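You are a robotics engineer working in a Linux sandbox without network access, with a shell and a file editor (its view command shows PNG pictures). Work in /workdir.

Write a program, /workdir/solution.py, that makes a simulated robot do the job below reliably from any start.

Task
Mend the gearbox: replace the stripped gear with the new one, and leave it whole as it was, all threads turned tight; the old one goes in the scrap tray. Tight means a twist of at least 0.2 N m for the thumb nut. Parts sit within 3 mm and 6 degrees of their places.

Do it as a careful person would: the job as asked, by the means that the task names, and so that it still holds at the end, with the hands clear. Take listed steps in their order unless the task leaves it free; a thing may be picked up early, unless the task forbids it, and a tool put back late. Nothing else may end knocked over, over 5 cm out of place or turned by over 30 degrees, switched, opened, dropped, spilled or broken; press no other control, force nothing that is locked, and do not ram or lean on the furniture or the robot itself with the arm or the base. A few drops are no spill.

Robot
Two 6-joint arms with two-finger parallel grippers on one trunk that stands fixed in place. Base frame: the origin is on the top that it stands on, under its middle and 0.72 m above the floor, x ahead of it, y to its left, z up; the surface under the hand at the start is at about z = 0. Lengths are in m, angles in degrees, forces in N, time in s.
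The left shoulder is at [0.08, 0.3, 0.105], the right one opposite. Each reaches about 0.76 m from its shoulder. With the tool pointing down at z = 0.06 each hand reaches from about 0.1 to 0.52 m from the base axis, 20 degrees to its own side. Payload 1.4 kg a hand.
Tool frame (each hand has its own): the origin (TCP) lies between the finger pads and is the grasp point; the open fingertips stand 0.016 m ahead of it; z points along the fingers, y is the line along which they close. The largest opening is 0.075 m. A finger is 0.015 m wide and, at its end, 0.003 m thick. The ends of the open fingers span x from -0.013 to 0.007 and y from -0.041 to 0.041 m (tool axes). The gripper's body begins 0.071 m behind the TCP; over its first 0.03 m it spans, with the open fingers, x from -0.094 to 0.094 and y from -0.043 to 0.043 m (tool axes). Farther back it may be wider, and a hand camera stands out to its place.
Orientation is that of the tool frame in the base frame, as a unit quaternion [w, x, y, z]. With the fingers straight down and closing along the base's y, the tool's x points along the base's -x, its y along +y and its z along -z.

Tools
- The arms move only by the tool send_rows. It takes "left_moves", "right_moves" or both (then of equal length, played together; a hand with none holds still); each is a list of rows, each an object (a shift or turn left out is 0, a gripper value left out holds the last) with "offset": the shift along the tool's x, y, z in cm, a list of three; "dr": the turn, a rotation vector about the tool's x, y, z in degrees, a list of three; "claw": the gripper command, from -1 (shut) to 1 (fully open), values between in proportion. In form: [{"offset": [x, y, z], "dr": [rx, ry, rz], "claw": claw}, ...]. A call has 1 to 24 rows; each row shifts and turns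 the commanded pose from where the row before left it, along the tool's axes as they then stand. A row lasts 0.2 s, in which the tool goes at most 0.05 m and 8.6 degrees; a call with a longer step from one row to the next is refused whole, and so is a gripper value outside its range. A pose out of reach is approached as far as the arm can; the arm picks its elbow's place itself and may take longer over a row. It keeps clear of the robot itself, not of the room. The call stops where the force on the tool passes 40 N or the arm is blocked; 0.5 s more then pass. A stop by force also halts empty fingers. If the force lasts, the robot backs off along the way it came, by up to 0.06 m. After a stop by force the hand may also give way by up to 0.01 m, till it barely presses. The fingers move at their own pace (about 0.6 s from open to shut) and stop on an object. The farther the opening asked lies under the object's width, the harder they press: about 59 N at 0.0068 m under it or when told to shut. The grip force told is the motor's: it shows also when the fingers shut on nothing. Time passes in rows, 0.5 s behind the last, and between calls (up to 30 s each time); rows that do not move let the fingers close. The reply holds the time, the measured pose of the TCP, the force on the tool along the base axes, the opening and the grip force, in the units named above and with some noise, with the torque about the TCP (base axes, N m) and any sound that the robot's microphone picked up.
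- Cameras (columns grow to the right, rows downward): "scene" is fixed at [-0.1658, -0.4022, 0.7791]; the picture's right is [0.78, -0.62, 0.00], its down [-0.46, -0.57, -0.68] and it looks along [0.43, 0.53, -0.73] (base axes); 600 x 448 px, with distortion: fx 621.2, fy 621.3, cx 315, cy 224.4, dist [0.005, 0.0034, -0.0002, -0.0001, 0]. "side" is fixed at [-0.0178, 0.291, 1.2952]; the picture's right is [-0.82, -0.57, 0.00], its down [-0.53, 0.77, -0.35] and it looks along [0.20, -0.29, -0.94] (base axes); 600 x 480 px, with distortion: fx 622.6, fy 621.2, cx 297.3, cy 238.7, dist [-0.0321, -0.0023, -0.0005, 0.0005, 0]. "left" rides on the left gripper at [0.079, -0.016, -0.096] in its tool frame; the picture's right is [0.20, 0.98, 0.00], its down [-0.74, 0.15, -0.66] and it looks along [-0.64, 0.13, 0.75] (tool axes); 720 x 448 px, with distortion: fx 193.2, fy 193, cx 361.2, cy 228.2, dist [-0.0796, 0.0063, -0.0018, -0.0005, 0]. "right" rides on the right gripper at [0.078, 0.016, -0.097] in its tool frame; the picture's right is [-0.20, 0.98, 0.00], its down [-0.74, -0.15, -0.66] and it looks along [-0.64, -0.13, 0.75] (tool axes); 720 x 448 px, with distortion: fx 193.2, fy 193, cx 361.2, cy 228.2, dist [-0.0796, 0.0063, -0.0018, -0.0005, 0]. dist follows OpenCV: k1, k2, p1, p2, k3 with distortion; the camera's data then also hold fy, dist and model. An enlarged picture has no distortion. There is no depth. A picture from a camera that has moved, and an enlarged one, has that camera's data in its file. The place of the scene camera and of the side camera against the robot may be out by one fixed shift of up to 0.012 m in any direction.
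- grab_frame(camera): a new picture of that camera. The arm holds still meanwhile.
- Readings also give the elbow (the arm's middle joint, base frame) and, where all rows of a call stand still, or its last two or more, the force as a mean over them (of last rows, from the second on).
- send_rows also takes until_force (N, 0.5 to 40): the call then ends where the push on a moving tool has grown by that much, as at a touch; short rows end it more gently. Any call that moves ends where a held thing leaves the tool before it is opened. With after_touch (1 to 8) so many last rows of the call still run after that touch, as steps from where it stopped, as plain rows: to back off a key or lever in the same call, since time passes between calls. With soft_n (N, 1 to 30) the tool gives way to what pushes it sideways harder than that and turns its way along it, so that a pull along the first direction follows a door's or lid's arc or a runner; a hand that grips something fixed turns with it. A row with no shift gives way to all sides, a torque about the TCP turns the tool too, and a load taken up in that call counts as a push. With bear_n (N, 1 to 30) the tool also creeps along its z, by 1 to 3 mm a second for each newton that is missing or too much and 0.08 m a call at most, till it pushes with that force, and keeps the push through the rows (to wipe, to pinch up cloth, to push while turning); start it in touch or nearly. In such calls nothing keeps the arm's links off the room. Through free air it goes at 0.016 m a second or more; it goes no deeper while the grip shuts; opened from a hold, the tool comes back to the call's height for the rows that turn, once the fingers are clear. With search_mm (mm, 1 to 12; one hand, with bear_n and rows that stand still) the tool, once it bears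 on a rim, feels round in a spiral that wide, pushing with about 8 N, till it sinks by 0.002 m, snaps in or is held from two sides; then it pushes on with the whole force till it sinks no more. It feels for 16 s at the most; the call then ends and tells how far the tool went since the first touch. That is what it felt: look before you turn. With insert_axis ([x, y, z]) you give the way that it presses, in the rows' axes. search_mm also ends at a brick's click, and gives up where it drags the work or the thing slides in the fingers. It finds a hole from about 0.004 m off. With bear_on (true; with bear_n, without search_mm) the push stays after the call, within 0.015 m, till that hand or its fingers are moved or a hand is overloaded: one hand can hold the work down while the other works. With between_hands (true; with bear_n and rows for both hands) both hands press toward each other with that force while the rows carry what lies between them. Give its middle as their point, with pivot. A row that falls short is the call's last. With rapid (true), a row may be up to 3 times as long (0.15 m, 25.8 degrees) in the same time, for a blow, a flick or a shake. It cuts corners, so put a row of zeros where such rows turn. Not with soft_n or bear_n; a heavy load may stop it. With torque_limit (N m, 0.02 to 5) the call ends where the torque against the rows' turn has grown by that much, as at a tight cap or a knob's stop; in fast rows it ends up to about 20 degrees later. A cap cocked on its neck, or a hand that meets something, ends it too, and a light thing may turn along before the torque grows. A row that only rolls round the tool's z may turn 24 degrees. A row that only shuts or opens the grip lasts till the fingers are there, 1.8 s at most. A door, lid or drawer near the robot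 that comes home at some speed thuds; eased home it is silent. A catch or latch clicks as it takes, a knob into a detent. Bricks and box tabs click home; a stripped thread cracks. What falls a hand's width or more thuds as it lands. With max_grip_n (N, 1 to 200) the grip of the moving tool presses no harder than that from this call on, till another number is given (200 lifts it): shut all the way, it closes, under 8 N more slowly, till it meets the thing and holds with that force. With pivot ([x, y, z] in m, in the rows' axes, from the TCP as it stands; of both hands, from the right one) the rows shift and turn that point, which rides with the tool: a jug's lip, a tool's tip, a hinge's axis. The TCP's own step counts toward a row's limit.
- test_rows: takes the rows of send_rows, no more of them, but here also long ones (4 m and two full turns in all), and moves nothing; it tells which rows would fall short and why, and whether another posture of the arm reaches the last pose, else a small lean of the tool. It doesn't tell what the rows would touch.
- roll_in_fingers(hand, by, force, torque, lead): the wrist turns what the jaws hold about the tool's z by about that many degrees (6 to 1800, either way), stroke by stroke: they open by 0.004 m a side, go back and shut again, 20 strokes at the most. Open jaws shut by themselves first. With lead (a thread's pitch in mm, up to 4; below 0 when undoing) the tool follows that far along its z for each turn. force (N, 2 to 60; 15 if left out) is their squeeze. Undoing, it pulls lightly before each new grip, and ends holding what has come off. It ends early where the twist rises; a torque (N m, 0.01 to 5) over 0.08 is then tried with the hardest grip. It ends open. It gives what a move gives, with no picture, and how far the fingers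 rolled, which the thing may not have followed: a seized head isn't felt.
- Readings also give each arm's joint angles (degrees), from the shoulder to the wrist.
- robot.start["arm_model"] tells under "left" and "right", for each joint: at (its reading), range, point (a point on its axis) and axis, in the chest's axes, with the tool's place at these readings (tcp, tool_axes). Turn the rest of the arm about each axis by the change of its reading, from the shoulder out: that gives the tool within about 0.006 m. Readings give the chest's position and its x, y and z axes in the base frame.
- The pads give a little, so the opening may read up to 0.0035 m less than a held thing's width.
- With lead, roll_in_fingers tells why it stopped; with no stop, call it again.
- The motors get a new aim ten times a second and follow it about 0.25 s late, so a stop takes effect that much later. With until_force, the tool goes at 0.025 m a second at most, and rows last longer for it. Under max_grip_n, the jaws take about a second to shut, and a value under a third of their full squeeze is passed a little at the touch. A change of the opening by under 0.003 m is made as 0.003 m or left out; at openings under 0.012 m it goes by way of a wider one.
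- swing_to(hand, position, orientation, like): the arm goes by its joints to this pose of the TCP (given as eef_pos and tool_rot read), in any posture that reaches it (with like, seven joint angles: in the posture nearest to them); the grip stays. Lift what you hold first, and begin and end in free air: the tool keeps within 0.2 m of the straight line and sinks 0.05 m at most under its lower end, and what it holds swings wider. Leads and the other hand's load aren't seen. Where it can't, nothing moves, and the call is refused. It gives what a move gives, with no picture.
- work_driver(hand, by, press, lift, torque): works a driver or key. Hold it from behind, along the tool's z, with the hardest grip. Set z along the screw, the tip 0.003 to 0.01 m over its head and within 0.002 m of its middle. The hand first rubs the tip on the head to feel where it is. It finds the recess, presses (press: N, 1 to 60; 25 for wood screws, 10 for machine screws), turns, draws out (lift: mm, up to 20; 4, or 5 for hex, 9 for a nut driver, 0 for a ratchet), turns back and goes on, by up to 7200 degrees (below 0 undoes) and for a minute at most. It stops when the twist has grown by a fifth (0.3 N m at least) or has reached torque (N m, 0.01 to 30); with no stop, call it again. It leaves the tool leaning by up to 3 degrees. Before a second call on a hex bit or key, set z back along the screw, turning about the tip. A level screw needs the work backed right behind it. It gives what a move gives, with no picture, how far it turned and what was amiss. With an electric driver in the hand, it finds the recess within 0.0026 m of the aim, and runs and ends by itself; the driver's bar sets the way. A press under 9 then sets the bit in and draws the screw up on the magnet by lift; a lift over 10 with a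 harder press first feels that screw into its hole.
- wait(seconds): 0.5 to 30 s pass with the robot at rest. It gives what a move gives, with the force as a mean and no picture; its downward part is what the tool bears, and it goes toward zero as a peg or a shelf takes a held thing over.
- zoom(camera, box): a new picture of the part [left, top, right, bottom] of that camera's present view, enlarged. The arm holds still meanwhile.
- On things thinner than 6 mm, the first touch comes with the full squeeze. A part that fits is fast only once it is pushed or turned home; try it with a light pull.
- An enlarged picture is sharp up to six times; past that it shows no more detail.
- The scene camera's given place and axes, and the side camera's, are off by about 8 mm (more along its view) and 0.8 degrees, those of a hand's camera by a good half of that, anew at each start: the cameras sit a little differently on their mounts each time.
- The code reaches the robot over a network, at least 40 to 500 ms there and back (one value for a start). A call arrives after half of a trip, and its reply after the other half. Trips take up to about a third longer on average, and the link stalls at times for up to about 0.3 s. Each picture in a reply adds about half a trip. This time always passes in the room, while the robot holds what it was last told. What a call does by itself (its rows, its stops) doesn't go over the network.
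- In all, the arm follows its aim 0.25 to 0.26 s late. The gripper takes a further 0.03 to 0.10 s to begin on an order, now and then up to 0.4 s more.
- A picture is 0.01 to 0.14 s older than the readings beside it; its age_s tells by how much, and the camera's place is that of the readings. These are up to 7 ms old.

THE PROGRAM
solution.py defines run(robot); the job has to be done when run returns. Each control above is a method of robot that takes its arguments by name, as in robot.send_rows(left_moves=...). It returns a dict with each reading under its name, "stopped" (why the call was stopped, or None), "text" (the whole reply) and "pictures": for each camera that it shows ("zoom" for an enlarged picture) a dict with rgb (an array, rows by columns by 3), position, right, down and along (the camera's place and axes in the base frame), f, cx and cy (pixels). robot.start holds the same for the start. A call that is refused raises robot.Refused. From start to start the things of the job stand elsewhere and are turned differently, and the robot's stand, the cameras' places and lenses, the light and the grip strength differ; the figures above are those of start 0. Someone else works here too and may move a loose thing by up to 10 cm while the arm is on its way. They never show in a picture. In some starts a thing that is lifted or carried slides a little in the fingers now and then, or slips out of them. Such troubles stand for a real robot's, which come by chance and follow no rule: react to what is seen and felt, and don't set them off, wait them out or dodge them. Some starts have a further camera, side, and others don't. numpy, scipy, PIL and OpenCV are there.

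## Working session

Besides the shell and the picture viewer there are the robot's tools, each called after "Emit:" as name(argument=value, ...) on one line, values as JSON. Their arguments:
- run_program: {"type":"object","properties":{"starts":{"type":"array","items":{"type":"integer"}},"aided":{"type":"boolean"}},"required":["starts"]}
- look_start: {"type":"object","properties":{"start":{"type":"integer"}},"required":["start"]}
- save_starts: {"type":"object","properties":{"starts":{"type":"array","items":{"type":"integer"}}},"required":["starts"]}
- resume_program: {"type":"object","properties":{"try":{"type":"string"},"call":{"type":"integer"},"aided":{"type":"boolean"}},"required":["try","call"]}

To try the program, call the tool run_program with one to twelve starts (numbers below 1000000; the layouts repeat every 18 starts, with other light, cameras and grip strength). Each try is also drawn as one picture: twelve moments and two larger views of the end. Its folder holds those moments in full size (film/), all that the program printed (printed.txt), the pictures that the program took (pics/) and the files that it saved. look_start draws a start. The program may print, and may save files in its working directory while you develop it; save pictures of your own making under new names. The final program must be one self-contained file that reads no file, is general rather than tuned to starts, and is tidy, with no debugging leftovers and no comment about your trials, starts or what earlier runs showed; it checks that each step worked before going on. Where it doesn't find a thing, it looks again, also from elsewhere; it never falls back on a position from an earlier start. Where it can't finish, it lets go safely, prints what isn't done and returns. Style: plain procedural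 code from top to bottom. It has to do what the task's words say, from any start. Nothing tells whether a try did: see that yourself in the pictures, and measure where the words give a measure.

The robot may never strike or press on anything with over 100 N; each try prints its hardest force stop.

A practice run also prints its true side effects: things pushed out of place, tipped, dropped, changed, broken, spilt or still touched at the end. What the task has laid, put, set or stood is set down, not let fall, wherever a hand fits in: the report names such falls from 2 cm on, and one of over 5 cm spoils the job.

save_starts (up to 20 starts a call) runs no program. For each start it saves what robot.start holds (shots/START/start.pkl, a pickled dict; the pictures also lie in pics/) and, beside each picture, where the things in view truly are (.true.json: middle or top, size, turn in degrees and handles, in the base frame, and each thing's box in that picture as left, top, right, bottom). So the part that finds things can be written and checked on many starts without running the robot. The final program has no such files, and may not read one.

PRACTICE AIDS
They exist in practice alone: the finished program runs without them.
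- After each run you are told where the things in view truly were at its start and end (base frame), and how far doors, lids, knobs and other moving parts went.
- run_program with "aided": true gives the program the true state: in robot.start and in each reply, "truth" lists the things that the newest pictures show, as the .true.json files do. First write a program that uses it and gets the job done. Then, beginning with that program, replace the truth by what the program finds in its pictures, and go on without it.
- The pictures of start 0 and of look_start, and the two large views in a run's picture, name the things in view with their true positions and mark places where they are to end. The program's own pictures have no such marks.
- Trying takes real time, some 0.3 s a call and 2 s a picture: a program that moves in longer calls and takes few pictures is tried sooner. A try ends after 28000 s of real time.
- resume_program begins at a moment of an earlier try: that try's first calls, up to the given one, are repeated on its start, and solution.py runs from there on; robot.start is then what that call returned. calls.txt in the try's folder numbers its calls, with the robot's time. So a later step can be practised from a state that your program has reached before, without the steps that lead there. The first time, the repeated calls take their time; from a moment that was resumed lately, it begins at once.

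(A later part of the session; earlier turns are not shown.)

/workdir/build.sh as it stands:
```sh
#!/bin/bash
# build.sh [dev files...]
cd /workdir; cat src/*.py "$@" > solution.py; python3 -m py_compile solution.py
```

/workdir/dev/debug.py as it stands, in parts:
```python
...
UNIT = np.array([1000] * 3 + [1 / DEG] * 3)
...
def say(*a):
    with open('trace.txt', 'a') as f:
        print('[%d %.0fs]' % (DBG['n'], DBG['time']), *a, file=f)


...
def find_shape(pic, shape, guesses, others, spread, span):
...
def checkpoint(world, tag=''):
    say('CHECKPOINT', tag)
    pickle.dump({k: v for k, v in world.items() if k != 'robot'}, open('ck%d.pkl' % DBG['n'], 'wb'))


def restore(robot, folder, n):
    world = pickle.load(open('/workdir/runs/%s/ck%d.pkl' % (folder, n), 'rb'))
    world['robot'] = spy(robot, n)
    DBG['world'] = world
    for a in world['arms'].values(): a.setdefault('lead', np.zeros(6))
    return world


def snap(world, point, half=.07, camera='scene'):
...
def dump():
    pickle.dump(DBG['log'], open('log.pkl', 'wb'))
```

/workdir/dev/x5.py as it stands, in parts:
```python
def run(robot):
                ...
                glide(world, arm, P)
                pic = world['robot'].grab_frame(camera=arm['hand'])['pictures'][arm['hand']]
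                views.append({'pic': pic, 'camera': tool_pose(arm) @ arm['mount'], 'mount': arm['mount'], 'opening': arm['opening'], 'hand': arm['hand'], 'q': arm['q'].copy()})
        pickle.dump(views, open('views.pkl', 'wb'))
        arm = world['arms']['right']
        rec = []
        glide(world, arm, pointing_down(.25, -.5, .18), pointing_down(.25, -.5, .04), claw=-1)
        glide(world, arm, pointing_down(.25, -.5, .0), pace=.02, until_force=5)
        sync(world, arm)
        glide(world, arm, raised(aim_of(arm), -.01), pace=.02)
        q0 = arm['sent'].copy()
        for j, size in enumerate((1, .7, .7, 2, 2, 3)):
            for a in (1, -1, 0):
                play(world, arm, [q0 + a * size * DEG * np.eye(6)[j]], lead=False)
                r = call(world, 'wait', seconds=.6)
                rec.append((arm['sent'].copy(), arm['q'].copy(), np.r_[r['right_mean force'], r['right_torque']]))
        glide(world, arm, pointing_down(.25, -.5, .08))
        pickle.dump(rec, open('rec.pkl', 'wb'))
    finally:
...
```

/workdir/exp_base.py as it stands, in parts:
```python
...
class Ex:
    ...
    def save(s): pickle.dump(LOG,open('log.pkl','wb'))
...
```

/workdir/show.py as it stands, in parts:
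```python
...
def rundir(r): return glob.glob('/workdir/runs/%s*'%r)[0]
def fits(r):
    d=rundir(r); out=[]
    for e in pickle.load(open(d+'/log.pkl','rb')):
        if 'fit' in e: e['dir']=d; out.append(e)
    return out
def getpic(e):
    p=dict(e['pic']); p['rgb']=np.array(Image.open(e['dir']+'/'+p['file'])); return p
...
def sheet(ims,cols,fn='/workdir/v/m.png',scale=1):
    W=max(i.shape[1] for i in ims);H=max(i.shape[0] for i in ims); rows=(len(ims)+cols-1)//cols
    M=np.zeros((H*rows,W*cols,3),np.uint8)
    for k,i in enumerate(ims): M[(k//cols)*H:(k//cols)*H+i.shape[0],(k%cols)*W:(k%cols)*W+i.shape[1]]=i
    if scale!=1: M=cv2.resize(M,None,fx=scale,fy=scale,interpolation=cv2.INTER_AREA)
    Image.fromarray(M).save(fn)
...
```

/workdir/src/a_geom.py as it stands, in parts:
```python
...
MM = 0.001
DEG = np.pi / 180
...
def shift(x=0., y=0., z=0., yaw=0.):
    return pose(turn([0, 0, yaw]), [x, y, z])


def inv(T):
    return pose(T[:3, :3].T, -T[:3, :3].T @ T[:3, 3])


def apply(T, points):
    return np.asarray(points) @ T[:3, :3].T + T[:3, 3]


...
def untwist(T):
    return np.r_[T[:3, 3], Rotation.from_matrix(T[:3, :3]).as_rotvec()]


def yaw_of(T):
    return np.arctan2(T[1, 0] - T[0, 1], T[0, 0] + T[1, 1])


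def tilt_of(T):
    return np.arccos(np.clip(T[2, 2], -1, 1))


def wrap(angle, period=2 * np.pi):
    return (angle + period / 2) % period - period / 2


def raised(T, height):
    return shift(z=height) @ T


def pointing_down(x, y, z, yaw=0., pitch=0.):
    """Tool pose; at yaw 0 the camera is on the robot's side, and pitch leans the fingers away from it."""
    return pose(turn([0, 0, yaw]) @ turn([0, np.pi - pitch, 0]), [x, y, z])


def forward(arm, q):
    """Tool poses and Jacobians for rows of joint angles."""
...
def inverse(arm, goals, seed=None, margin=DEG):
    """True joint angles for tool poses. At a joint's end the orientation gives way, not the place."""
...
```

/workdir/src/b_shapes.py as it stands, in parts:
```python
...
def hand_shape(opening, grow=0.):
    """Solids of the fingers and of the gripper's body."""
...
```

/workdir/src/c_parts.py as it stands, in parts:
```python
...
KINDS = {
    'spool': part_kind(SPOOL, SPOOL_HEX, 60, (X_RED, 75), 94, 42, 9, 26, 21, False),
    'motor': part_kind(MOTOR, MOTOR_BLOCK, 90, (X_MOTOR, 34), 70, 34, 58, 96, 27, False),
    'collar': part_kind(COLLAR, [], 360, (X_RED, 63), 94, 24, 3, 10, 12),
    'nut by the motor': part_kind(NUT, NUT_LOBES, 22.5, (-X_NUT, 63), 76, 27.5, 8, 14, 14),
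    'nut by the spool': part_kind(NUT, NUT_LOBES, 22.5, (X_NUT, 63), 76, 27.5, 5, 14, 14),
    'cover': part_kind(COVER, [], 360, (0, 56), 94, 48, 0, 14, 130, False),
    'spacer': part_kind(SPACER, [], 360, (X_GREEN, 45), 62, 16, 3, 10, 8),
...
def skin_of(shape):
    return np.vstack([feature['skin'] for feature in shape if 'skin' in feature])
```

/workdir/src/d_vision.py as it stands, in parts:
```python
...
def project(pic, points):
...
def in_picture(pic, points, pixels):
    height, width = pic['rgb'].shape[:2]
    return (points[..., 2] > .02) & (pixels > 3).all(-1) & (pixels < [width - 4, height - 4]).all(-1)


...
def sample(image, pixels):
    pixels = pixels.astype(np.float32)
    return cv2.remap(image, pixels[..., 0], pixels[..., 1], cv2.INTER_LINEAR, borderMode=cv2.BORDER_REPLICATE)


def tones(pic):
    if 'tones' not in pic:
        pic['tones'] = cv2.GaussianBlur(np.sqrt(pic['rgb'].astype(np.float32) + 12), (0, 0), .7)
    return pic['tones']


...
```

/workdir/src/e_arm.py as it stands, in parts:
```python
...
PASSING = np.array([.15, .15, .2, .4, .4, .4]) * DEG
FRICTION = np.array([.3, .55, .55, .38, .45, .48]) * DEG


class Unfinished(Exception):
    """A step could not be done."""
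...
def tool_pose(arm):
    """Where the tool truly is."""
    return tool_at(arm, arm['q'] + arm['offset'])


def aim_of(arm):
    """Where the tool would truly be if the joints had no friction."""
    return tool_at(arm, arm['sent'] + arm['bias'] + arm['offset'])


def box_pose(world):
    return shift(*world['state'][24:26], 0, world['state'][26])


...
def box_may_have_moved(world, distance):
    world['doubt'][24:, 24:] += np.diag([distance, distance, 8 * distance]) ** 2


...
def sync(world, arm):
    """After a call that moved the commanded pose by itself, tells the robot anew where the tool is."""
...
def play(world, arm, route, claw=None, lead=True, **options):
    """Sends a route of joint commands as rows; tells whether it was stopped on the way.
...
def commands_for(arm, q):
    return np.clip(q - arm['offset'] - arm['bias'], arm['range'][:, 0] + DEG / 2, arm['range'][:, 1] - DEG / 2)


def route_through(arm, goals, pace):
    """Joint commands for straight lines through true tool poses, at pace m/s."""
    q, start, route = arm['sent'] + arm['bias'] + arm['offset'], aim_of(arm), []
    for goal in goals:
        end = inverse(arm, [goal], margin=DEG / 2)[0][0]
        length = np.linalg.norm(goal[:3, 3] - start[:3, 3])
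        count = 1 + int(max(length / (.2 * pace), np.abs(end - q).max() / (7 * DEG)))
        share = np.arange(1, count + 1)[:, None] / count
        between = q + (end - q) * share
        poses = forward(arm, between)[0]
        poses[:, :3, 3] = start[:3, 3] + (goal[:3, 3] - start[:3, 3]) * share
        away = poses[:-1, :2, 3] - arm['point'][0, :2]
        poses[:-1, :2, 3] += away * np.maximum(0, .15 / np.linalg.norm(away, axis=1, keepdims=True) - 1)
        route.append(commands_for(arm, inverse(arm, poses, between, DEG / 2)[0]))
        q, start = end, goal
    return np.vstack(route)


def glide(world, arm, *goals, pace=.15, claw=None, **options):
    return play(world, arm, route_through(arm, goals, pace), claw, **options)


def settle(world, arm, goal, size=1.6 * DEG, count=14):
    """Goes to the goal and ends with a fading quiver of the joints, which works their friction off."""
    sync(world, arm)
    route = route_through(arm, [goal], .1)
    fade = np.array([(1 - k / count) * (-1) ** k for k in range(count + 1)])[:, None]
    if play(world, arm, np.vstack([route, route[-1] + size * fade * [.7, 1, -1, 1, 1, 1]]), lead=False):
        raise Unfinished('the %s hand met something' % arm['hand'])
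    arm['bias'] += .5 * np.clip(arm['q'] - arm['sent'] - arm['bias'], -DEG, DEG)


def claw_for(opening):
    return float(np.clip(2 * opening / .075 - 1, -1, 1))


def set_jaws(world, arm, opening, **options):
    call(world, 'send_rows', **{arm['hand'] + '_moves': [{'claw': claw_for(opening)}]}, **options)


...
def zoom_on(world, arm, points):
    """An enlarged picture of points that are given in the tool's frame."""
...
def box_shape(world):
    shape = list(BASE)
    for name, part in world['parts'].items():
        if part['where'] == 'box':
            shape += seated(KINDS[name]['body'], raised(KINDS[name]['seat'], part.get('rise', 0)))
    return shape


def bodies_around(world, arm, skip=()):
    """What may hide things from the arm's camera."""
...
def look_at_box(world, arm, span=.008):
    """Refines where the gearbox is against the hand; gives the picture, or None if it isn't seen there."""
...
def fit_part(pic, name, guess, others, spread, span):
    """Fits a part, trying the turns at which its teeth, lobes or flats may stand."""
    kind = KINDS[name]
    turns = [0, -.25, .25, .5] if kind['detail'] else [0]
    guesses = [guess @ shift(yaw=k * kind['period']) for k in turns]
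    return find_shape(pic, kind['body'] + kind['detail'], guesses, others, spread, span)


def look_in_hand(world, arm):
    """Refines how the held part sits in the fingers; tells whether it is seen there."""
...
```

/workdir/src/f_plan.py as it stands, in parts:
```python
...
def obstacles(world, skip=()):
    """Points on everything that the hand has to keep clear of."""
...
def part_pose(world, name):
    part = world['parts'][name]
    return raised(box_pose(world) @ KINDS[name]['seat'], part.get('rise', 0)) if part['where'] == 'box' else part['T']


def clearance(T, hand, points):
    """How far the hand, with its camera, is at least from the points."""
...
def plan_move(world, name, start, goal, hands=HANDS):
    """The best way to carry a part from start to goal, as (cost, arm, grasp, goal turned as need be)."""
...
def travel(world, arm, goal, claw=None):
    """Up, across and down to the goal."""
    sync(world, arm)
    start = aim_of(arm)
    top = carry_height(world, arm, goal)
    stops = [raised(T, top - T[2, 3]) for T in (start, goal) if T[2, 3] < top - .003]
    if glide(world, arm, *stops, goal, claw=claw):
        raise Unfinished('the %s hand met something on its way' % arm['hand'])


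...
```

View /workdir/v/m.png

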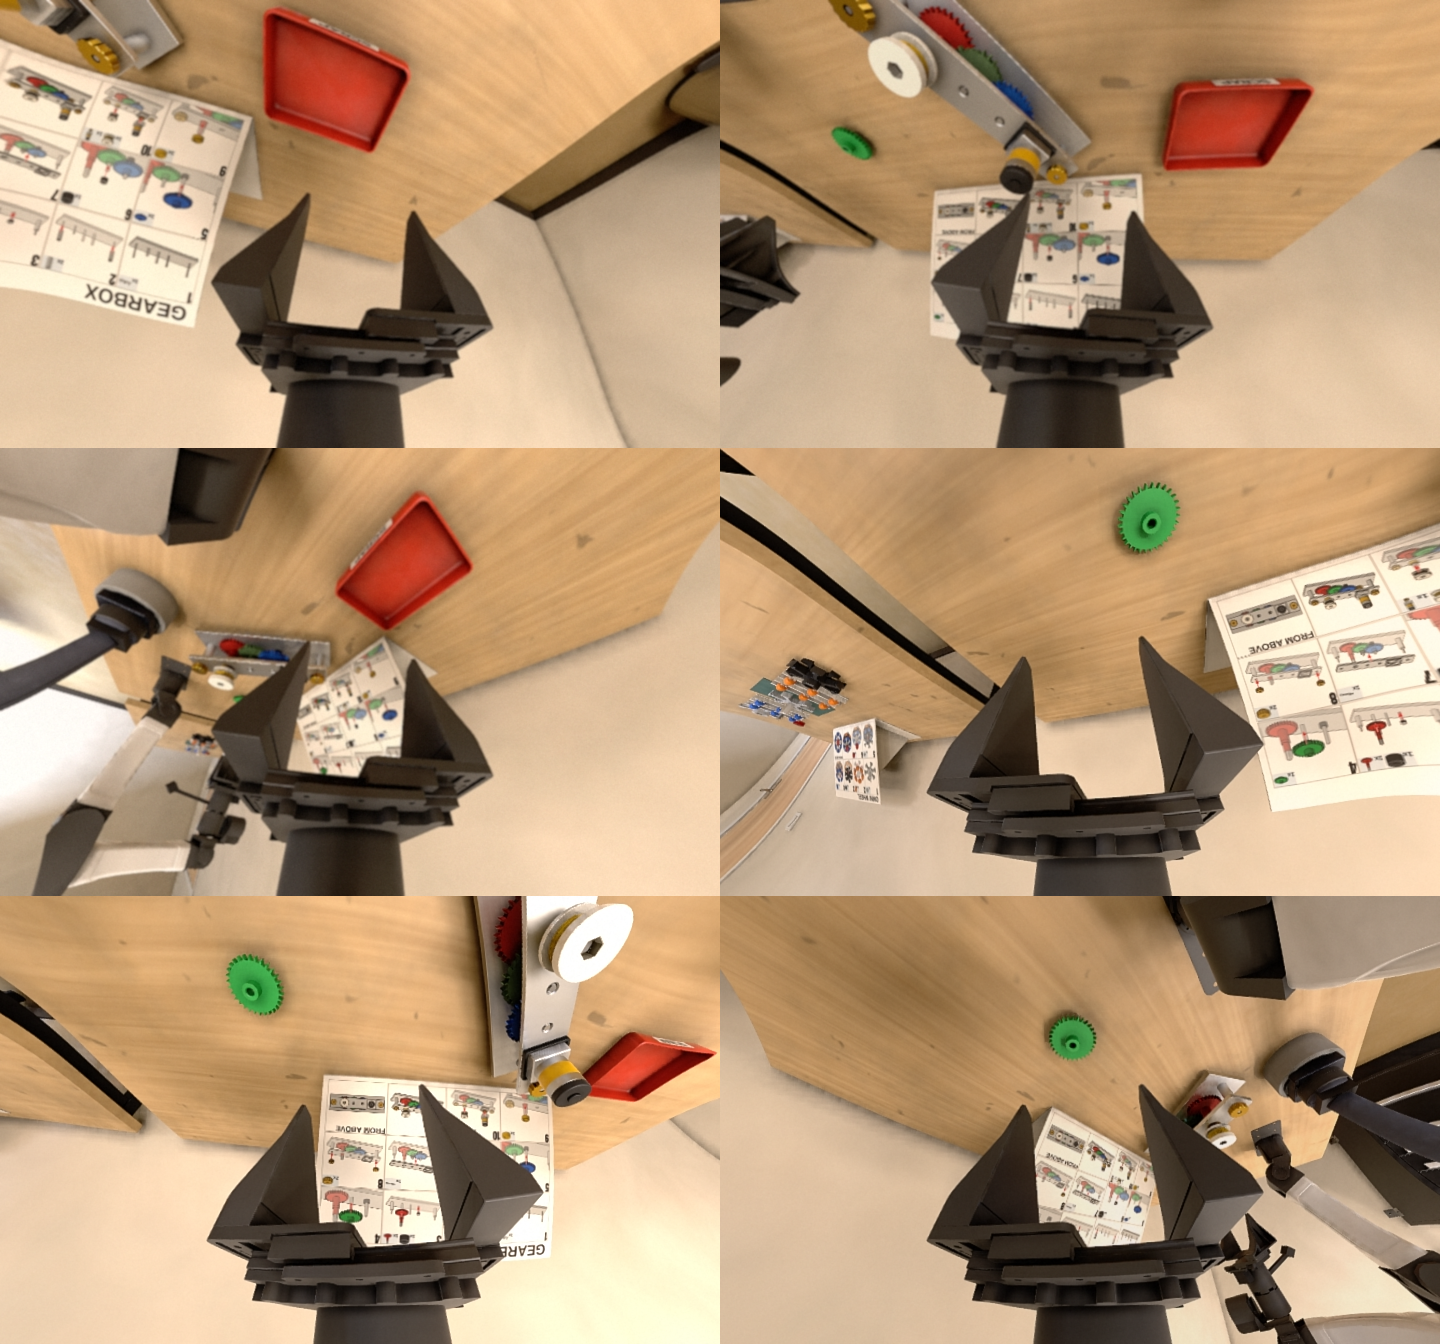

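```bash
cd /workdir
python3 - <<'E'
p='/workdir/src/e_arm.py'; s=open(p).read()
s=s.replace("""FRICTION = np.array([.3, .55, .55, .38, .45, .48]) * DEG
""","""FRICTION = np.array([.3, .55, .55, .38, .45, .48]) * DEG
STIFFNESS = np.array([80., 80, 80, 10, 10, 10])
""")
a=s.index("def settle("); b=s.index("def claw_for")
s=s[:a]+'''def go(world, arm, *goals, pace=.15, claw=None):
    """A glide through free air."""
    if glide(world, arm, *goals, pace=pace, claw=claw):
        raise Unfinished('the %s hand met something' % arm['hand'])
    arm['bias'] += .25 * np.clip(arm['q'] - arm['sent'] - arm['bias'], -.6 * DEG, .6 * DEG)


def quiver(size, count):
    """A fading tremor of the joints, which works their friction off."""
    return size * np.array([(1 - k / count) * (-1) ** k for k in range(count + 1)])[:, None] * [.7, 1, -1, 1, 1, 1]


def settle(world, arm, goal, size=1.5 * DEG, count=14):
    route = route_through(arm, [goal], .1)
    if play(world, arm, np.vstack([route, route[-1] + quiver(size, count)]), lead=False):
        raise Unfinished('the %s hand met something' % arm['hand'])
    arm['bias'] += .6 * np.clip(arm['q'] - arm['sent'] - arm['bias'], -DEG, DEG)


def pushing(arm, goals, force):
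    """Joint commands that push down with this force when the tool is held at these poses."""
    q = inverse(arm, goals, arm['q'] + arm['offset'], DEG / 2)[0]
    return commands_for(arm, q - np.reshape(force, (-1, 1)) * forward(arm, q)[1][:, 2] / STIFFNESS)


'''+s[b:]
s=s.replace("""    q, start, route = arm['sent'] + arm['bias'] + arm['offset'], aim_of(arm), []""","""    q, start, route = arm['sent'] + arm['bias'] + arm['offset'], aim_of(arm), []""")
s=s.replace('''def glide(world, arm, *goals, pace=.15, claw=None, **options):
    return''','''def glide(world, arm, *goals, pace=.15, claw=None, **options):
    sync(world, arm)
    return''')
s=s.replace("""    route = route_through(arm, [goal], .1)
    if play""","""    sync(world, arm)
    route = route_through(arm, [goal], .1)
    if play""")
s+='''

def look_at_part(world, arm, name, span=.008):
    """Refines where a part stands on the table; tells whether it is seen there."""
    part, kind = world['parts'][name], KINDS[name]
    camera = tool_pose(arm) @ arm['mount']
    skin = skin_of(kind['body'])
    pic = zoom_on(world, arm, apply(inv(tool_pose(arm)) @ part['T'], skin + span * np.sign(skin) * [1, 1, 0]))
    spread = [span, span, .002, DEG, DEG, .3 if name != 'cover' else .05]
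    fit = fit_part(pic, name, inv(camera) @ part['T'], bodies_around(world, arm, [name]), spread, span)
    if fit['share'] < .4:
        return False
    T = camera @ fit['T']
    part['T'] = shift(*T[:3, 3], yaw_of(T))
    return True
'''
open(p,'w').write(s)
p='/workdir/src/f_plan.py'; s=open(p).read()
s=s.replace("""    if glide(world, arm, *stops, goal, claw=claw):
        raise Unfinished('the %s hand met something on its way' % arm['hand'])""","""    go(world, arm, *stops, goal, claw=claw)""")
open(p,'w').write(s)
p='/workdir/src/c_parts.py'; s=open(p).read()
s=s.replace("(0, 56), 94, 48, 0, 14","(0, 56), 94, 48, 1, 14")
open(p,'w').write(s)
E
cat > src/g_work.py <<'E'


# ---------------------------------------------------------------- taking a part and setting it down

PITCH = .001
THREAD = .006


class Missing(Exception):
    """A part is not where it was thought to be."""


def sight(world, arm, name):
    seen = look_at_box(world, arm) if world['parts'][name]['where'] == 'box' else look_at_part(world, arm, name)
    if not seen:
        raise Missing(name)


def reach_for(world, arm, name, grasp):
    """Brings the open fingers round the part."""
    kind = KINDS[name]
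    above = kind['height'] - kind['tip'] + .012
    travel(world, arm, raised(part_pose(world, name) @ grasp, above), claw_for(kind['width'] + .018))
    for height, tolerance in ((above, .003), (0, .0015)):
        if height == 0:
            go(world, arm, part_pose(world, name) @ grasp, pace=.05)
        for _ in range(4):
            sight(world, arm, name)
            goal = raised(part_pose(world, name) @ grasp, height)
            miss = np.linalg.norm(goal[:3, 3] - tool_pose(arm)[:3, 3])
            say('reach', name, height, untwist(inv(goal) @ tool_pose(arm)) * UNIT)
            if miss > tolerance:
                go(world, arm, goal, pace=.05)
            if miss < 2 * tolerance:
                break


def grip(world, arm, name):
    """Shuts the fingers; tells whether they hold something as wide as the part."""
    set_jaws(world, arm, 0)
    return abs(arm['opening'] + .001 - KINDS[name]['width']) < .003


def now_held(world, arm, name):
    part = world['parts'][name]
    part['in hand'] = inv(tool_pose(arm)) @ part_pose(world, name)
    part['where'], arm['holds'] = 'hand', name


def over_nut(world, name, yaw):
    return pointing_down(*part_pose(world, name)[:3, 3], yaw) @ shift(-.001, 0, -KINDS[name]['tip'] - .016)


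def stroke_of(world, arm, name):
    """The widest span of tool turns over which the arm can work the nut."""
    away = (box_pose(world) @ KINDS[name]['seat'])[:2, 3] - arm['point'][0, :2]
    yaws = np.arctan2(away[1], away[0]) + np.arange(-130, 131, 4) * DEG
    poses = np.array([pointing_down(*(box_pose(world) @ KINDS[name]['seat'])[:2, 3], .094, yaw) for yaw in yaws])
    q, error = inverse(arm, poses, margin=2 * DEG)
    hand, points = hand_shape(.036), obstacles(world, [name])
    fine = (np.linalg.norm(error[:, :3], axis=1) < .0005) & (np.linalg.norm(error[:, 3:], axis=1) < .5 * DEG)
    fine &= np.array([clearance(T, hand, points) > .001 for T in poses])
    ends = np.flatnonzero(np.diff(np.r_[0, fine, 0])).reshape(-1, 2)
    return max(((yaws[a], yaws[b - 1]) for a, b in ends), key=np.ptp, default=(0, 0))


def swing_round(world, arm, name, start, end, climb=0., force=0., step=7 * DEG, **options):
    """Turns the tool about the nut's axis."""
    sync(world, arm)
    shares = np.linspace(0, 1, 2 + int(abs(end - start) / step))
    goals = [raised(over_nut(world, name, start + (end - start) * share), climb * share) for share in shares]
    q = inverse(arm, goals, margin=DEG / 2)[0]
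    return play(world, arm, commands_for(arm, q - force * forward(arm, q)[1][:, 2] / STIFFNESS), **options)


def tool_yaw(arm, near):
    return near + wrap(yaw_of(tool_pose(arm) @ inv(pointing_down(0, 0, 0))) - near)


def regrip_nut(world, arm, name, yaw):
    """Opens, swings round to yaw and takes the nut anew."""
    set_jaws(world, arm, .038)
    away = tool_pose(arm)[:2, 3] - arm['point'][0, :2]
    swing_round(world, arm, name, tool_yaw(arm, np.arctan2(away[1], away[0])), yaw, step=21 * DEG, rapid=True)
    box_may_have_moved(world, .001)
    sight(world, arm, name)
    say('regrip', untwist(inv(over_nut(world, name, yaw)) @ tool_pose(arm)) * UNIT)
    if np.linalg.norm(over_nut(world, name, yaw)[:3, 3] - tool_pose(arm)[:3, 3]) > .0015:
        go(world, arm, over_nut(world, name, yaw), pace=.05)
    if not grip(world, arm, name):
        raise Missing(name)


def unscrew(world, arm, name):
    """Turns the nut up its thread, and ends holding it free."""
    part = world['parts'][name]
    low, high = stroke_of(world, arm, name)
    say('stroke', low / DEG, high / DEG)
    climb = PITCH * (high - low) / (2 * np.pi)
    for _ in range(int(2.5 * THREAD / climb)):
        regrip_nut(world, arm, name, low)
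        swing_round(world, arm, name, low, high, climb)
        part['rise'] = min(THREAD, part.get('rise', 0) + climb)
        if part['rise'] > THREAD - .0004:
            before = tool_pose(arm)
            now_held(world, arm, name)
            glide(world, arm, raised(aim_of(arm), .005), pace=.03)
            say('pull', (tool_pose(arm)[2, 3] - before[2, 3]) * 1000, arm['force'])
            if tool_pose(arm)[2, 3] - before[2, 3] > .0025:
                return
            part['where'], arm['holds'] = 'box', None
            glide(world, arm, over_nut(world, name, high), pace=.03)
    raise Unfinished('the %s does not come off' % name)


def take(world, arm, name, grasp):
    part, kind = world['parts'][name], KINDS[name]
    in_box = part['where'] == 'box'
    reach_for(world, arm, name, grasp)
    if in_box and name.startswith('nut'):
        unscrew(world, arm, name)
    elif grip(world, arm, name):
        now_held(world, arm, name)
    else:
        raise Missing(name)
    foot = (tool_pose(arm) @ part['in hand'])[2, 3]
    top = raised(aim_of(arm), (kind['entry'] + .01 if in_box else .025) - foot)
    glide(world, arm, top, pace=.04)
    say('lifted', untwist(inv(top) @ tool_pose(arm)) * UNIT, arm['force'], arm['opening'])
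    if in_box:
        box_may_have_moved(world, .001)
        look_at_box(world, arm)
    if not look_in_hand(world, arm):
        say('NOT SEEN IN HAND')


def set_down(world, arm, goal):
    """Lowers the held part until it stands, and lets go of it."""
    name = arm['holds']
    part, kind = world['parts'][name], KINDS[name]
    T = goal @ inv(part['in hand'])
    travel(world, arm, raised(T, .012))
    for depth in (.004, .008, .012, .016):
        glide(world, arm, raised(T, -depth), pace=.025)
        say('down', depth, (tool_pose(arm)[2, 3] - T[2, 3]) * 1000, arm['force'])
        if tool_pose(arm)[2, 3] - (T[2, 3] - depth) > .003:
            break
    T = tool_pose(arm)
    glide(world, arm, T, pace=.05)
    stands = T @ part['in hand']
    part['where'], part['T'], arm['holds'] = 'table', shift(*stands[:3, 3], yaw_of(stands)), None
    set_jaws(world, arm, kind['width'] + .018)
    go(world, arm, raised(T, kind['height'] - kind['tip'] + .015), pace=.08)
    if not look_at_part(world, arm, name):
        say('NOT SEEN ON TABLE')
E
cat > dev/x6.py <<'E'


def run(robot):
    try:
        world = restore(robot, '010_start4', 203)
        arm = world['arms']['right']; name = 'nut by the spool'; part = world['parts'][name]
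        part['rise'] = .0177
        now_held(world, arm, name)
        go(world, arm, raised(aim_of(arm), .015))
        look_in_hand(world, arm)
        H = part['in hand']
        set_down(world, arm, shift(.25, -.35, 0, yaw_of(pointing_down(0, 0, 0, 0) @ H)))
        checkpoint(world, name)
        for name, spot in (('nut by the motor', (.19, -.39)), ('cover', (.33, -.55)), ('spacer', (.24, -.28)), ('blue gear', (.19, -.2)), ('stripped gear', (.27, .06))):
            cost, arm, G, goal = plan_move(world, name, part_pose(world, name), shift(*spot), ['right'])
            say('PLAN', name, cost, yaw_of(G @ inv(pointing_down(0, 0, 0))) / DEG, tilt_of(G @ inv(pointing_down(0, 0, 0))) / DEG)
            take(world, arm, name, G)
            snap(world, tool_pose(arm)[:3, 3] - [0, 0, .03])
            if name[:3] == 'nut':
                goal = shift(*spot, 0, yaw_of(pointing_down(0, 0, 0, 0) @ world['parts'][name]['in hand']))
            set_down(world, arm, goal)
            checkpoint(world, name)
            if name in ('cover', 'blue gear', 'stripped gear'):
                B = box_pose(world)
                for x, yaw in ((-.02, 0), (.02, 90), (.04, -75)):
                    P = pointing_down(*apply(B, [x, 0, .125]), (yaw + 14) * DEG, .1)
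                    travel(world, arm, P, 1); look_at_box(world, arm)
                    pic = zoom_on(world, arm, apply(inv(tool_pose(arm)) @ B, [[-.06, -.03, .02], [-.06, .03, .06], [.09, .03, .02], [.09, -.03, .09]]))
                    find_shape(pic, box_shape(world), [inv(tool_pose(arm) @ arm['mount']) @ box_pose(world)], bodies_around(world, arm, ['box']), [.001] * 3 + [.003] * 3, .001)
                snap(world, apply(B, [0, 0, .04]), .08)
        checkpoint(world, 'end')
    except Exception:
        import traceback; say(traceback.format_exc())
    finally:
        dump()
E
./build.sh dev/debug.py dev/x6.py
cat > tr.sh <<'E'
#!/bin/bash
# tr.sh [run prefix] : trace without the noise
R=$(ls -d /workdir/runs/${1}* | tail -1); echo $R; grep -v -e 'CHECKPOINT $' -e 'zoom ' -e '^\[[0-9 s]*\] send_rows *$' $R/trace.txt | cut -c1-${2:-170}
E
chmod +x tr.sh
```

```text
(no output)
```

Emit:
resume_program(try="010_start4", call=203)

```text
start 4: the program ran to its end; ended at 655 s after 187 calls; force stops 0; side effects: none; picture: runs/013_start4/film.png
truly, at the start (base frame, m): gearbox base middle [0.316, -0.17, 0.038], turned -76.0 degrees; output gear middle [0.331, -0.228, 0.054], turned -76.0 degrees; spacer middle [0.31, -0.146, 0.019], turned -76.0 degrees; gear middle [0.176, -0.063, 0.016], turned 59.0 degrees; blue gear middle [0.31, -0.146, 0.04], turned -76.0 degrees; pillar middle [0.289, -0.061, 0.035], turned -76.0 degrees; pillar middle [0.344, -0.279, 0.035], turned -76.0 degrees; gearbox cover middle [0.316, -0.17, 0.063], turned -76.0 degrees; shaft collar middle [0.331, -0.228, 0.068], turned -76.0 degrees; thumb nut middle [0.289, -0.061, 0.07], turned -76.0 degrees; thumb nut middle [0.344, -0.279, 0.07], turned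 -76.0 degrees; winch motor middle [0.3, -0.105, 0.082], turned -76.0 degrees; spool middle [0.331, -0.228, 0.088], turned -76.0 degrees; stripped gear middle [0.321, -0.187, 0.03], turned -76.0 degrees; scrap tray top [0.324, 0.16, 0.004], turned -87.0 degrees; scrap tray middle [0.324, 0.16, 0.015], turned -87.0 degrees
truly, at the end (base frame, m): gearbox base middle [0.317, -0.17, 0.038], turned -75.0 degrees; output gear middle [0.332, -0.228, 0.054], turned -75.0 degrees; spacer middle [0.31, -0.146, 0.019], turned -75.0 degrees; gear middle [0.176, -0.063, 0.016], turned 59.0 degrees; blue gear middle [0.201, -0.203, 0.016], turned -5.0 degrees; spacer middle [0.252, -0.285, 0.005], turned -4.0 degrees; pillar middle [0.288, -0.062, 0.035], turned -75.0 degrees; pillar middle [0.346, -0.278, 0.035], turned -75.0 degrees; gearbox cover middle [0.362, -0.54, 0.007], turned 1.0 degrees; thumb nut middle [0.218, -0.395, 0.007], turned 122.0 degrees; thumb nut middle [0.265, -0.348, 0.007], turned -109.0 degrees; winch motor middle [0.236, -0.468, 0.048], turned -8.0 degrees; spool middle [0.376, -0.388, 0.013], turned -34.0 degrees; stripped gear middle [0.262, 0.063, 0.02], turned -9.0 degrees; scrap tray top [0.324, 0.16, 0.004], turned -87.0 degrees; leaflet middle [0.515, -0.109, 0.133], turned -93.0 degrees
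```

```bash
cd /workdir; ./tr.sh | grep -v 'fit look_at_box'
```

```text
/workdir/runs/013_start4
[205 331s]   fit look_in_hand:nut by the spool p205 share 0.73 good 74 [ 2.7   0.38  1.54 -0.04  0.19  8.5 ]
[208 340s] down 0.004 0.7591397543328521 [0.2 0.4 5.8]
[212 344s]   fit look_at_part:nut by the spool p212 share 0.80 good 96 [ 0.26 -0.36  1.73 -0.21 -0.22  0.88]
[212 344s] CHECKPOINT nut by the spool
[212 344s] PLAN nut by the motor 3.7541802996592954 20.0 0.0
[214 349s] reach nut by the motor 0.018000000000000002 [-2.17 -0.82 -4.   -0.47 -0.2  -0.94]
[217 352s] reach nut by the motor 0 [-1.47 -2.4   0.22  0.21 -0.67 -0.19]
[218 353s] stroke -71.01404246282308 168.98595753717692
[221 356s] regrip [-0.08 -0.84  2.22  0.57  0.38 -0.38]
[228 371s] regrip [ 0.34 -2.65  1.2   0.11 -0.07 -0.37]
[235 387s] regrip [ 1.55 -1.32 -0.31  0.39  0.25 -0.34]
[242 403s] regrip [ 2.22 -0.88 -0.61  0.37  0.21 -0.52]
[249 419s] regrip [ 2.08 -1.49 -1.22 -0.21  0.17 -0.39]
[256 434s] regrip [ 0.73  0.79  0.31  0.43  0.05 -0.52]
[262 449s] regrip [ 1.91 -1.38  0.4   0.31  0.19 -0.65]
[269 465s] regrip [ 2.05 -1.11 -0.06  0.04  0.03 -0.83]
[276 481s] regrip [-0.02 -1.04  2.23  0.   -0.37 -0.24]
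[281 493s] pull 3.835019958106339 [ 0.6 -0.3 -2.4]
[282 494s] lifted [ 1.45  2.64  1.58 -0.33  0.33 -0.25] [-0.4 -0.4 -4. ] 0.0266
[284 494s]   fit look_in_hand:nut by the motor p284 share 0.74 good 73 [ 0.46  0.57  2.88 -0.9   0.2   4.11]
[285 494s]   snap scene
[288 505s] down 0.004 1.9606495259628236 [0.3 0.1 9. ]
[292 508s]   fit look_at_part:nut by the motor p292 share 0.80 good 95 [-2.87 -2.65  0.65  0.42 -0.77  1.63]
[292 508s] CHECKPOINT nut by the motor
[292 508s] PLAN cover 3.2350907485757903 0.0 0.0
[294 515s] reach cover 0.025 [-3.34  2.96 -1.2   0.2  -0.24 -0.19]
[297 518s] reach cover 0 [-0.19  2.49  0.09 -0.06 -0.09 -0.3 ]
[300 523s] lifted [-0.72 -0.4   3.08  0.75  0.21 -0.06] [ 0.   0.7 -4. ] 0.0477
[302 523s]   fit look_in_hand:cover p302 share 0.78 good 186 [ 1.39  0.83  0.52  0.49  0.09 -0.32]
[303 523s]   snap scene
[305 531s] down 0.004 -1.1309225440192285 [ 1.7 -1.4  3.5]
[306 532s] down 0.008 -1.2667441057901443 [ 2.6 -2.3  5.6]
[310 536s]   fit look_at_part:cover p310 share 0.86 good 242 [ 7.08  3.75 -0.21  0.07  0.32  0.02]
[310 536s] CHECKPOINT cover
[313 540s]   fit run p313 share 0.57 good 339 [ 0.99  1.37 -2.36  0.11 -0.4  -0.19]
[316 545s]   fit run p316 share 0.76 good 369 [-1.18 -0.13 -0.57  0.03  0.25  0.02]
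[319 552s]   fit run p319 share 0.79 good 401 [ 0.15  0.09  0.    0.1  -0.02  0.  ]
[320 552s]   snap scene
[320 552s] PLAN spacer 3.618289078765974 90.0 0.0
[322 557s] reach spacer 0.019 [-1.88 -1.2  -2.47  0.55 -0.2  -0.03]
[325 560s] reach spacer 0 [ 1.38  0.42 -0.96  0.02 -0.16 -0.48]
[328 564s] lifted [ 0.33 -0.15 -0.65 -0.28 -0.04  0.33] [-2.2 -0.2 -2.1] 0.0148
[330 564s]   fit look_in_hand:spacer p330 share 0.65 good 38 [ 0.97  2.   -1.27  1.6  -0.26  0.  ]
[331 564s]   snap scene
[333 571s] down 0.004 -0.4967525160394226 [-2.   0.6  8.3]
[337 574s]   fit look_at_part:spacer p337 share 0.62 good 70 [-0.23 -4.51  2.03  0.96  0.34 -0.  ]
[337 574s] CHECKPOINT spacer
[337 574s] PLAN blue gear 2.244812520914011 90.0 0.0
[339 580s] reach blue gear 0.02 [ 2.18  1.01 -3.26  0.02  0.02  0.24]
[342 582s] reach blue gear 0 [ 1.15  1.65 -0.43 -0.12 -0.17  0.27]
[345 587s] lifted [-0.57 -0.5   1.6   0.1  -0.07  0.02] [-0.2 -0.6 -1.9] 0.0166
[347 587s]   fit look_in_hand:blue gear p347 share 0.42 good 74 [ 0.05 -1.18  1.59 -0.13  0.58  6.27]
[348 587s]   snap scene
[350 595s] down 0.004 2.8706313987662826 [ 0.3 -0.3 10.9]
[354 598s]   fit look_at_part:blue gear p354 share 0.49 good 112 [ 2.17 -2.94  0.5  -0.39  0.62 -0.21]
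[354 598s] CHECKPOINT blue gear
[357 603s]   fit run p357 share 0.63 good 291 [ 1.25  1.34 -2.15 -0.17 -0.24 -0.03]
[360 608s]   fit run p360 share 0.84 good 287 [-1.25 -0.2  -0.24 -0.05  0.04  0.02]
[363 614s]   fit run p363 share 0.85 good 294 [-0.02  0.17  0.02  0.12 -0.09  0.01]
[364 614s]   snap scene
[364 614s] PLAN stripped gear 3.848059220387973 119.99999999999999 0.0
[366 620s] reach stripped gear 0.02 [-0.61 -0.98 -0.78  0.49 -0.06  0.15]
[368 622s] reach stripped gear 0 [ 1.29  0.5  -1.08  0.06  0.03 -0.15]
[371 626s] lifted [ 0.27  0.5   2.59 -0.19  0.24 -0.03] [ 1.2 -0.5 -1.3] 0.017
[373 626s]   fit look_in_hand:stripped gear p373 share 0.40 good 72 [-0.11 -1.6   1.49  0.24 -0.07  5.93]
[374 626s]   snap scene
[376 633s] down 0.004 20.06442475767487 [-1.   3.8 13.4]
[380 637s]   fit look_at_part:stripped gear p380 share 0.13 good 30 [ 0.76  0.59 -1.26 -0.15 -0.19  3.39]
[380 637s] NOT SEEN ON TABLE
[380 637s] CHECKPOINT stripped gear
[383 642s]   fit run p383 share 0.70 good 282 [ 1.82  0.69 -1.32 -0.12  0.1   0.17]
[386 647s]   fit run p386 share 0.93 good 255 [-1.52 -0.18 -0.05 -0.1  -0.05  0.03]
[389 654s]   fit run p389 share 0.89 good 241 [ 0.26  0.3  -0.24  0.1   0.03  0.12]
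[390 654s]   snap scene
[390 654s] CHECKPOINT end
```

```bash
cd /workdir && python3 - <<'E'
exec(open('/workdir/show.py').read().split("if __name__")[0])
d=rundir('013'); sheet([np.array(Image.open(d+'/p%04d.png'%n)) for n in (313,316,360,386,347,373)],2)
E
```

```text
(no output)
```

View /workdir/v/m.png

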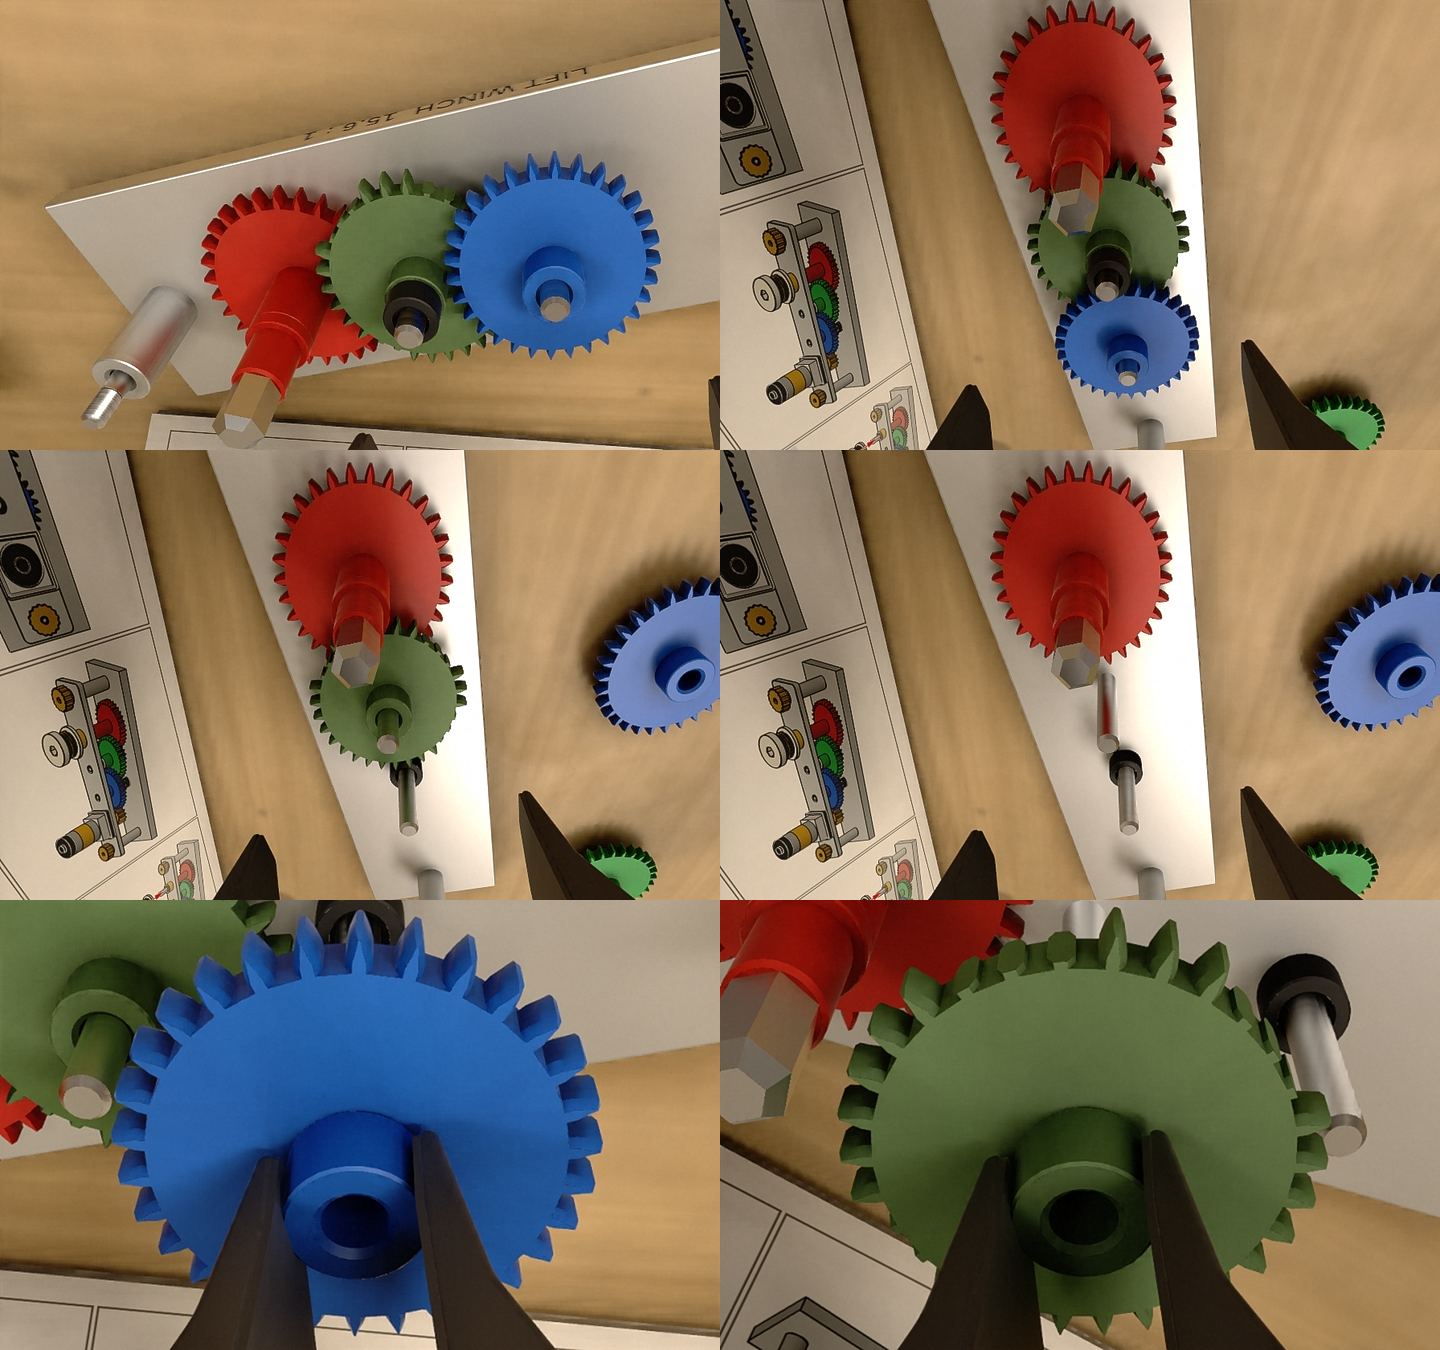

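```bash
cd /workdir
cat > rz.py <<'E'
exec(open('/workdir/show.py').read().split("if __name__")[0])
def rzmap(E,x,rmax,z0,z1,k=8,shapeT=None):
    R,Z=np.meshgrid(np.arange(1,rmax,1/k),np.arange(z1,z0,-1/k)); acc=np.zeros(R.shape); cnt=np.zeros(R.shape)+1e-9
    for e in E:
        p=getpic(e); t=tones(p); gx=cv2.Sobel(t,cv2.CV_32F,1,0)/8; gy=cv2.Sobel(t,cv2.CV_32F,0,1)/8; T=e['T']
        for a in np.arange(0,360,10)*DEG:
            P=np.dstack([x+R*np.cos(a),R*np.sin(a),Z])*MM; C=apply(T,P); u=project(p,C); d=project(p,apply(T,P+1e-4*np.array([-np.sin(a),np.cos(a),0])))-u
            d/=np.linalg.norm(d,axis=2,keepdims=True); ok=in_picture(p,C,u)
            X,Y=sample(gx,u),sample(gy,u); n=np.linalg.norm(-d[...,1:]*X+d[...,:1]*Y,axis=2); al=np.linalg.norm(d[...,:1]*X+d[...,1:]*Y,axis=2)
            acc+=ok*(n**2-al**2)/(n**2+al**2+.3**2); cnt+=ok
    m=np.clip(acc/cnt,0,1); m=(m/m.max())**1.5
    im=cv2.applyColorMap((m*255).astype(np.uint8),cv2.COLORMAP_INFERNO)[...,::-1].copy()
    mx=(m==cv2.dilate(m,np.ones((9,9))))&(m>.35); pk=sorted([(round(float(acc[i,j]/cnt[i,j]),2),round(float(R[i,j]),2),round(float(Z[i,j]),2)) for i,j in zip(*np.nonzero(mx))])[::-1]
    for z in range(-(-z0//5)*5,z1,5): cv2.putText(im,str(z),(0,(z1-z)*k),0,.35,(0,255,255),1); im[(z1-z)*k,::4]=(0,160,160)
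    for r in range(5,rmax,5): im[::4,(r-1)*k]=(0,160,160)
    return im,pk[:10]
E
python3 - <<'E'
exec(open('/workdir/rz.py').read())
F=[e for r in ('007','013') for e in fits(r) if e['fit'] in('look_at_box','run') and e['share']>.55]
ims=[]
def go(tag,cond,x,rmax,z0,z1):
    E=[e for e in F if cond(e['inbox']) and not any(a['holds'] for a in e['arms'].values())][:14]
    im,pk=rzmap(E,x,rmax,z0,z1); print(tag,len(E),pk); ims.append(im)
go('red',lambda b:'cover' not in b,60.5,34,12,98)
go('pin green',lambda b:'spacer' not in b,18,12,12,66)
go('green',lambda b:'spacer' not in b and 'stripped gear' in b,18,34,20,66)
go('spacer',lambda b:'cover' not in b and 'spacer' in b,18,12,35,66)
go('blue',lambda b:'cover' not in b and 'blue gear' in b,-24.5,34,30,66)
go('blue pin',lambda b:'blue gear' not in b,-24.5,12,12,66)
go('pillar',lambda b:'cover' not in b,112,12,12,80)
go('pillar',lambda b:'cover' not in b,-112,12,12,80)
H=max(i.shape[0] for i in ims); Image.fromarray(np.hstack([np.pad(i,((0,H-i.shape[0]),(0,6),(0,0))) for i in ims])).save('/workdir/v/m.png')
E
```

```text
red 14 [(0.42, 8.88, 55.62), (0.42, 6.0, 92.12), (0.41, 8.75, 54.38), (0.37, 3.5, 94.75), (0.35, 7.12, 74.25), (0.3, 6.62, 75.88), (0.3, 5.75, 75.12), (0.25, 33.0, 20.75), (0.25, 9.25, 23.25), (0.25, 7.0, 53.38)]
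pin green 14 [(0.56, 3.0, 63.88), (0.53, 4.12, 62.12), (0.32, 9.12, 44.5), (0.32, 5.5, 45.25)]Traceback (most recent call last):
  File "<stdin>", line 9, in <module>
  File "<stdin>", line 6, in go
  File "<string>", line 14, in rzmap
IndexError: index 368 is out of bounds for axis 0 with size 368
```

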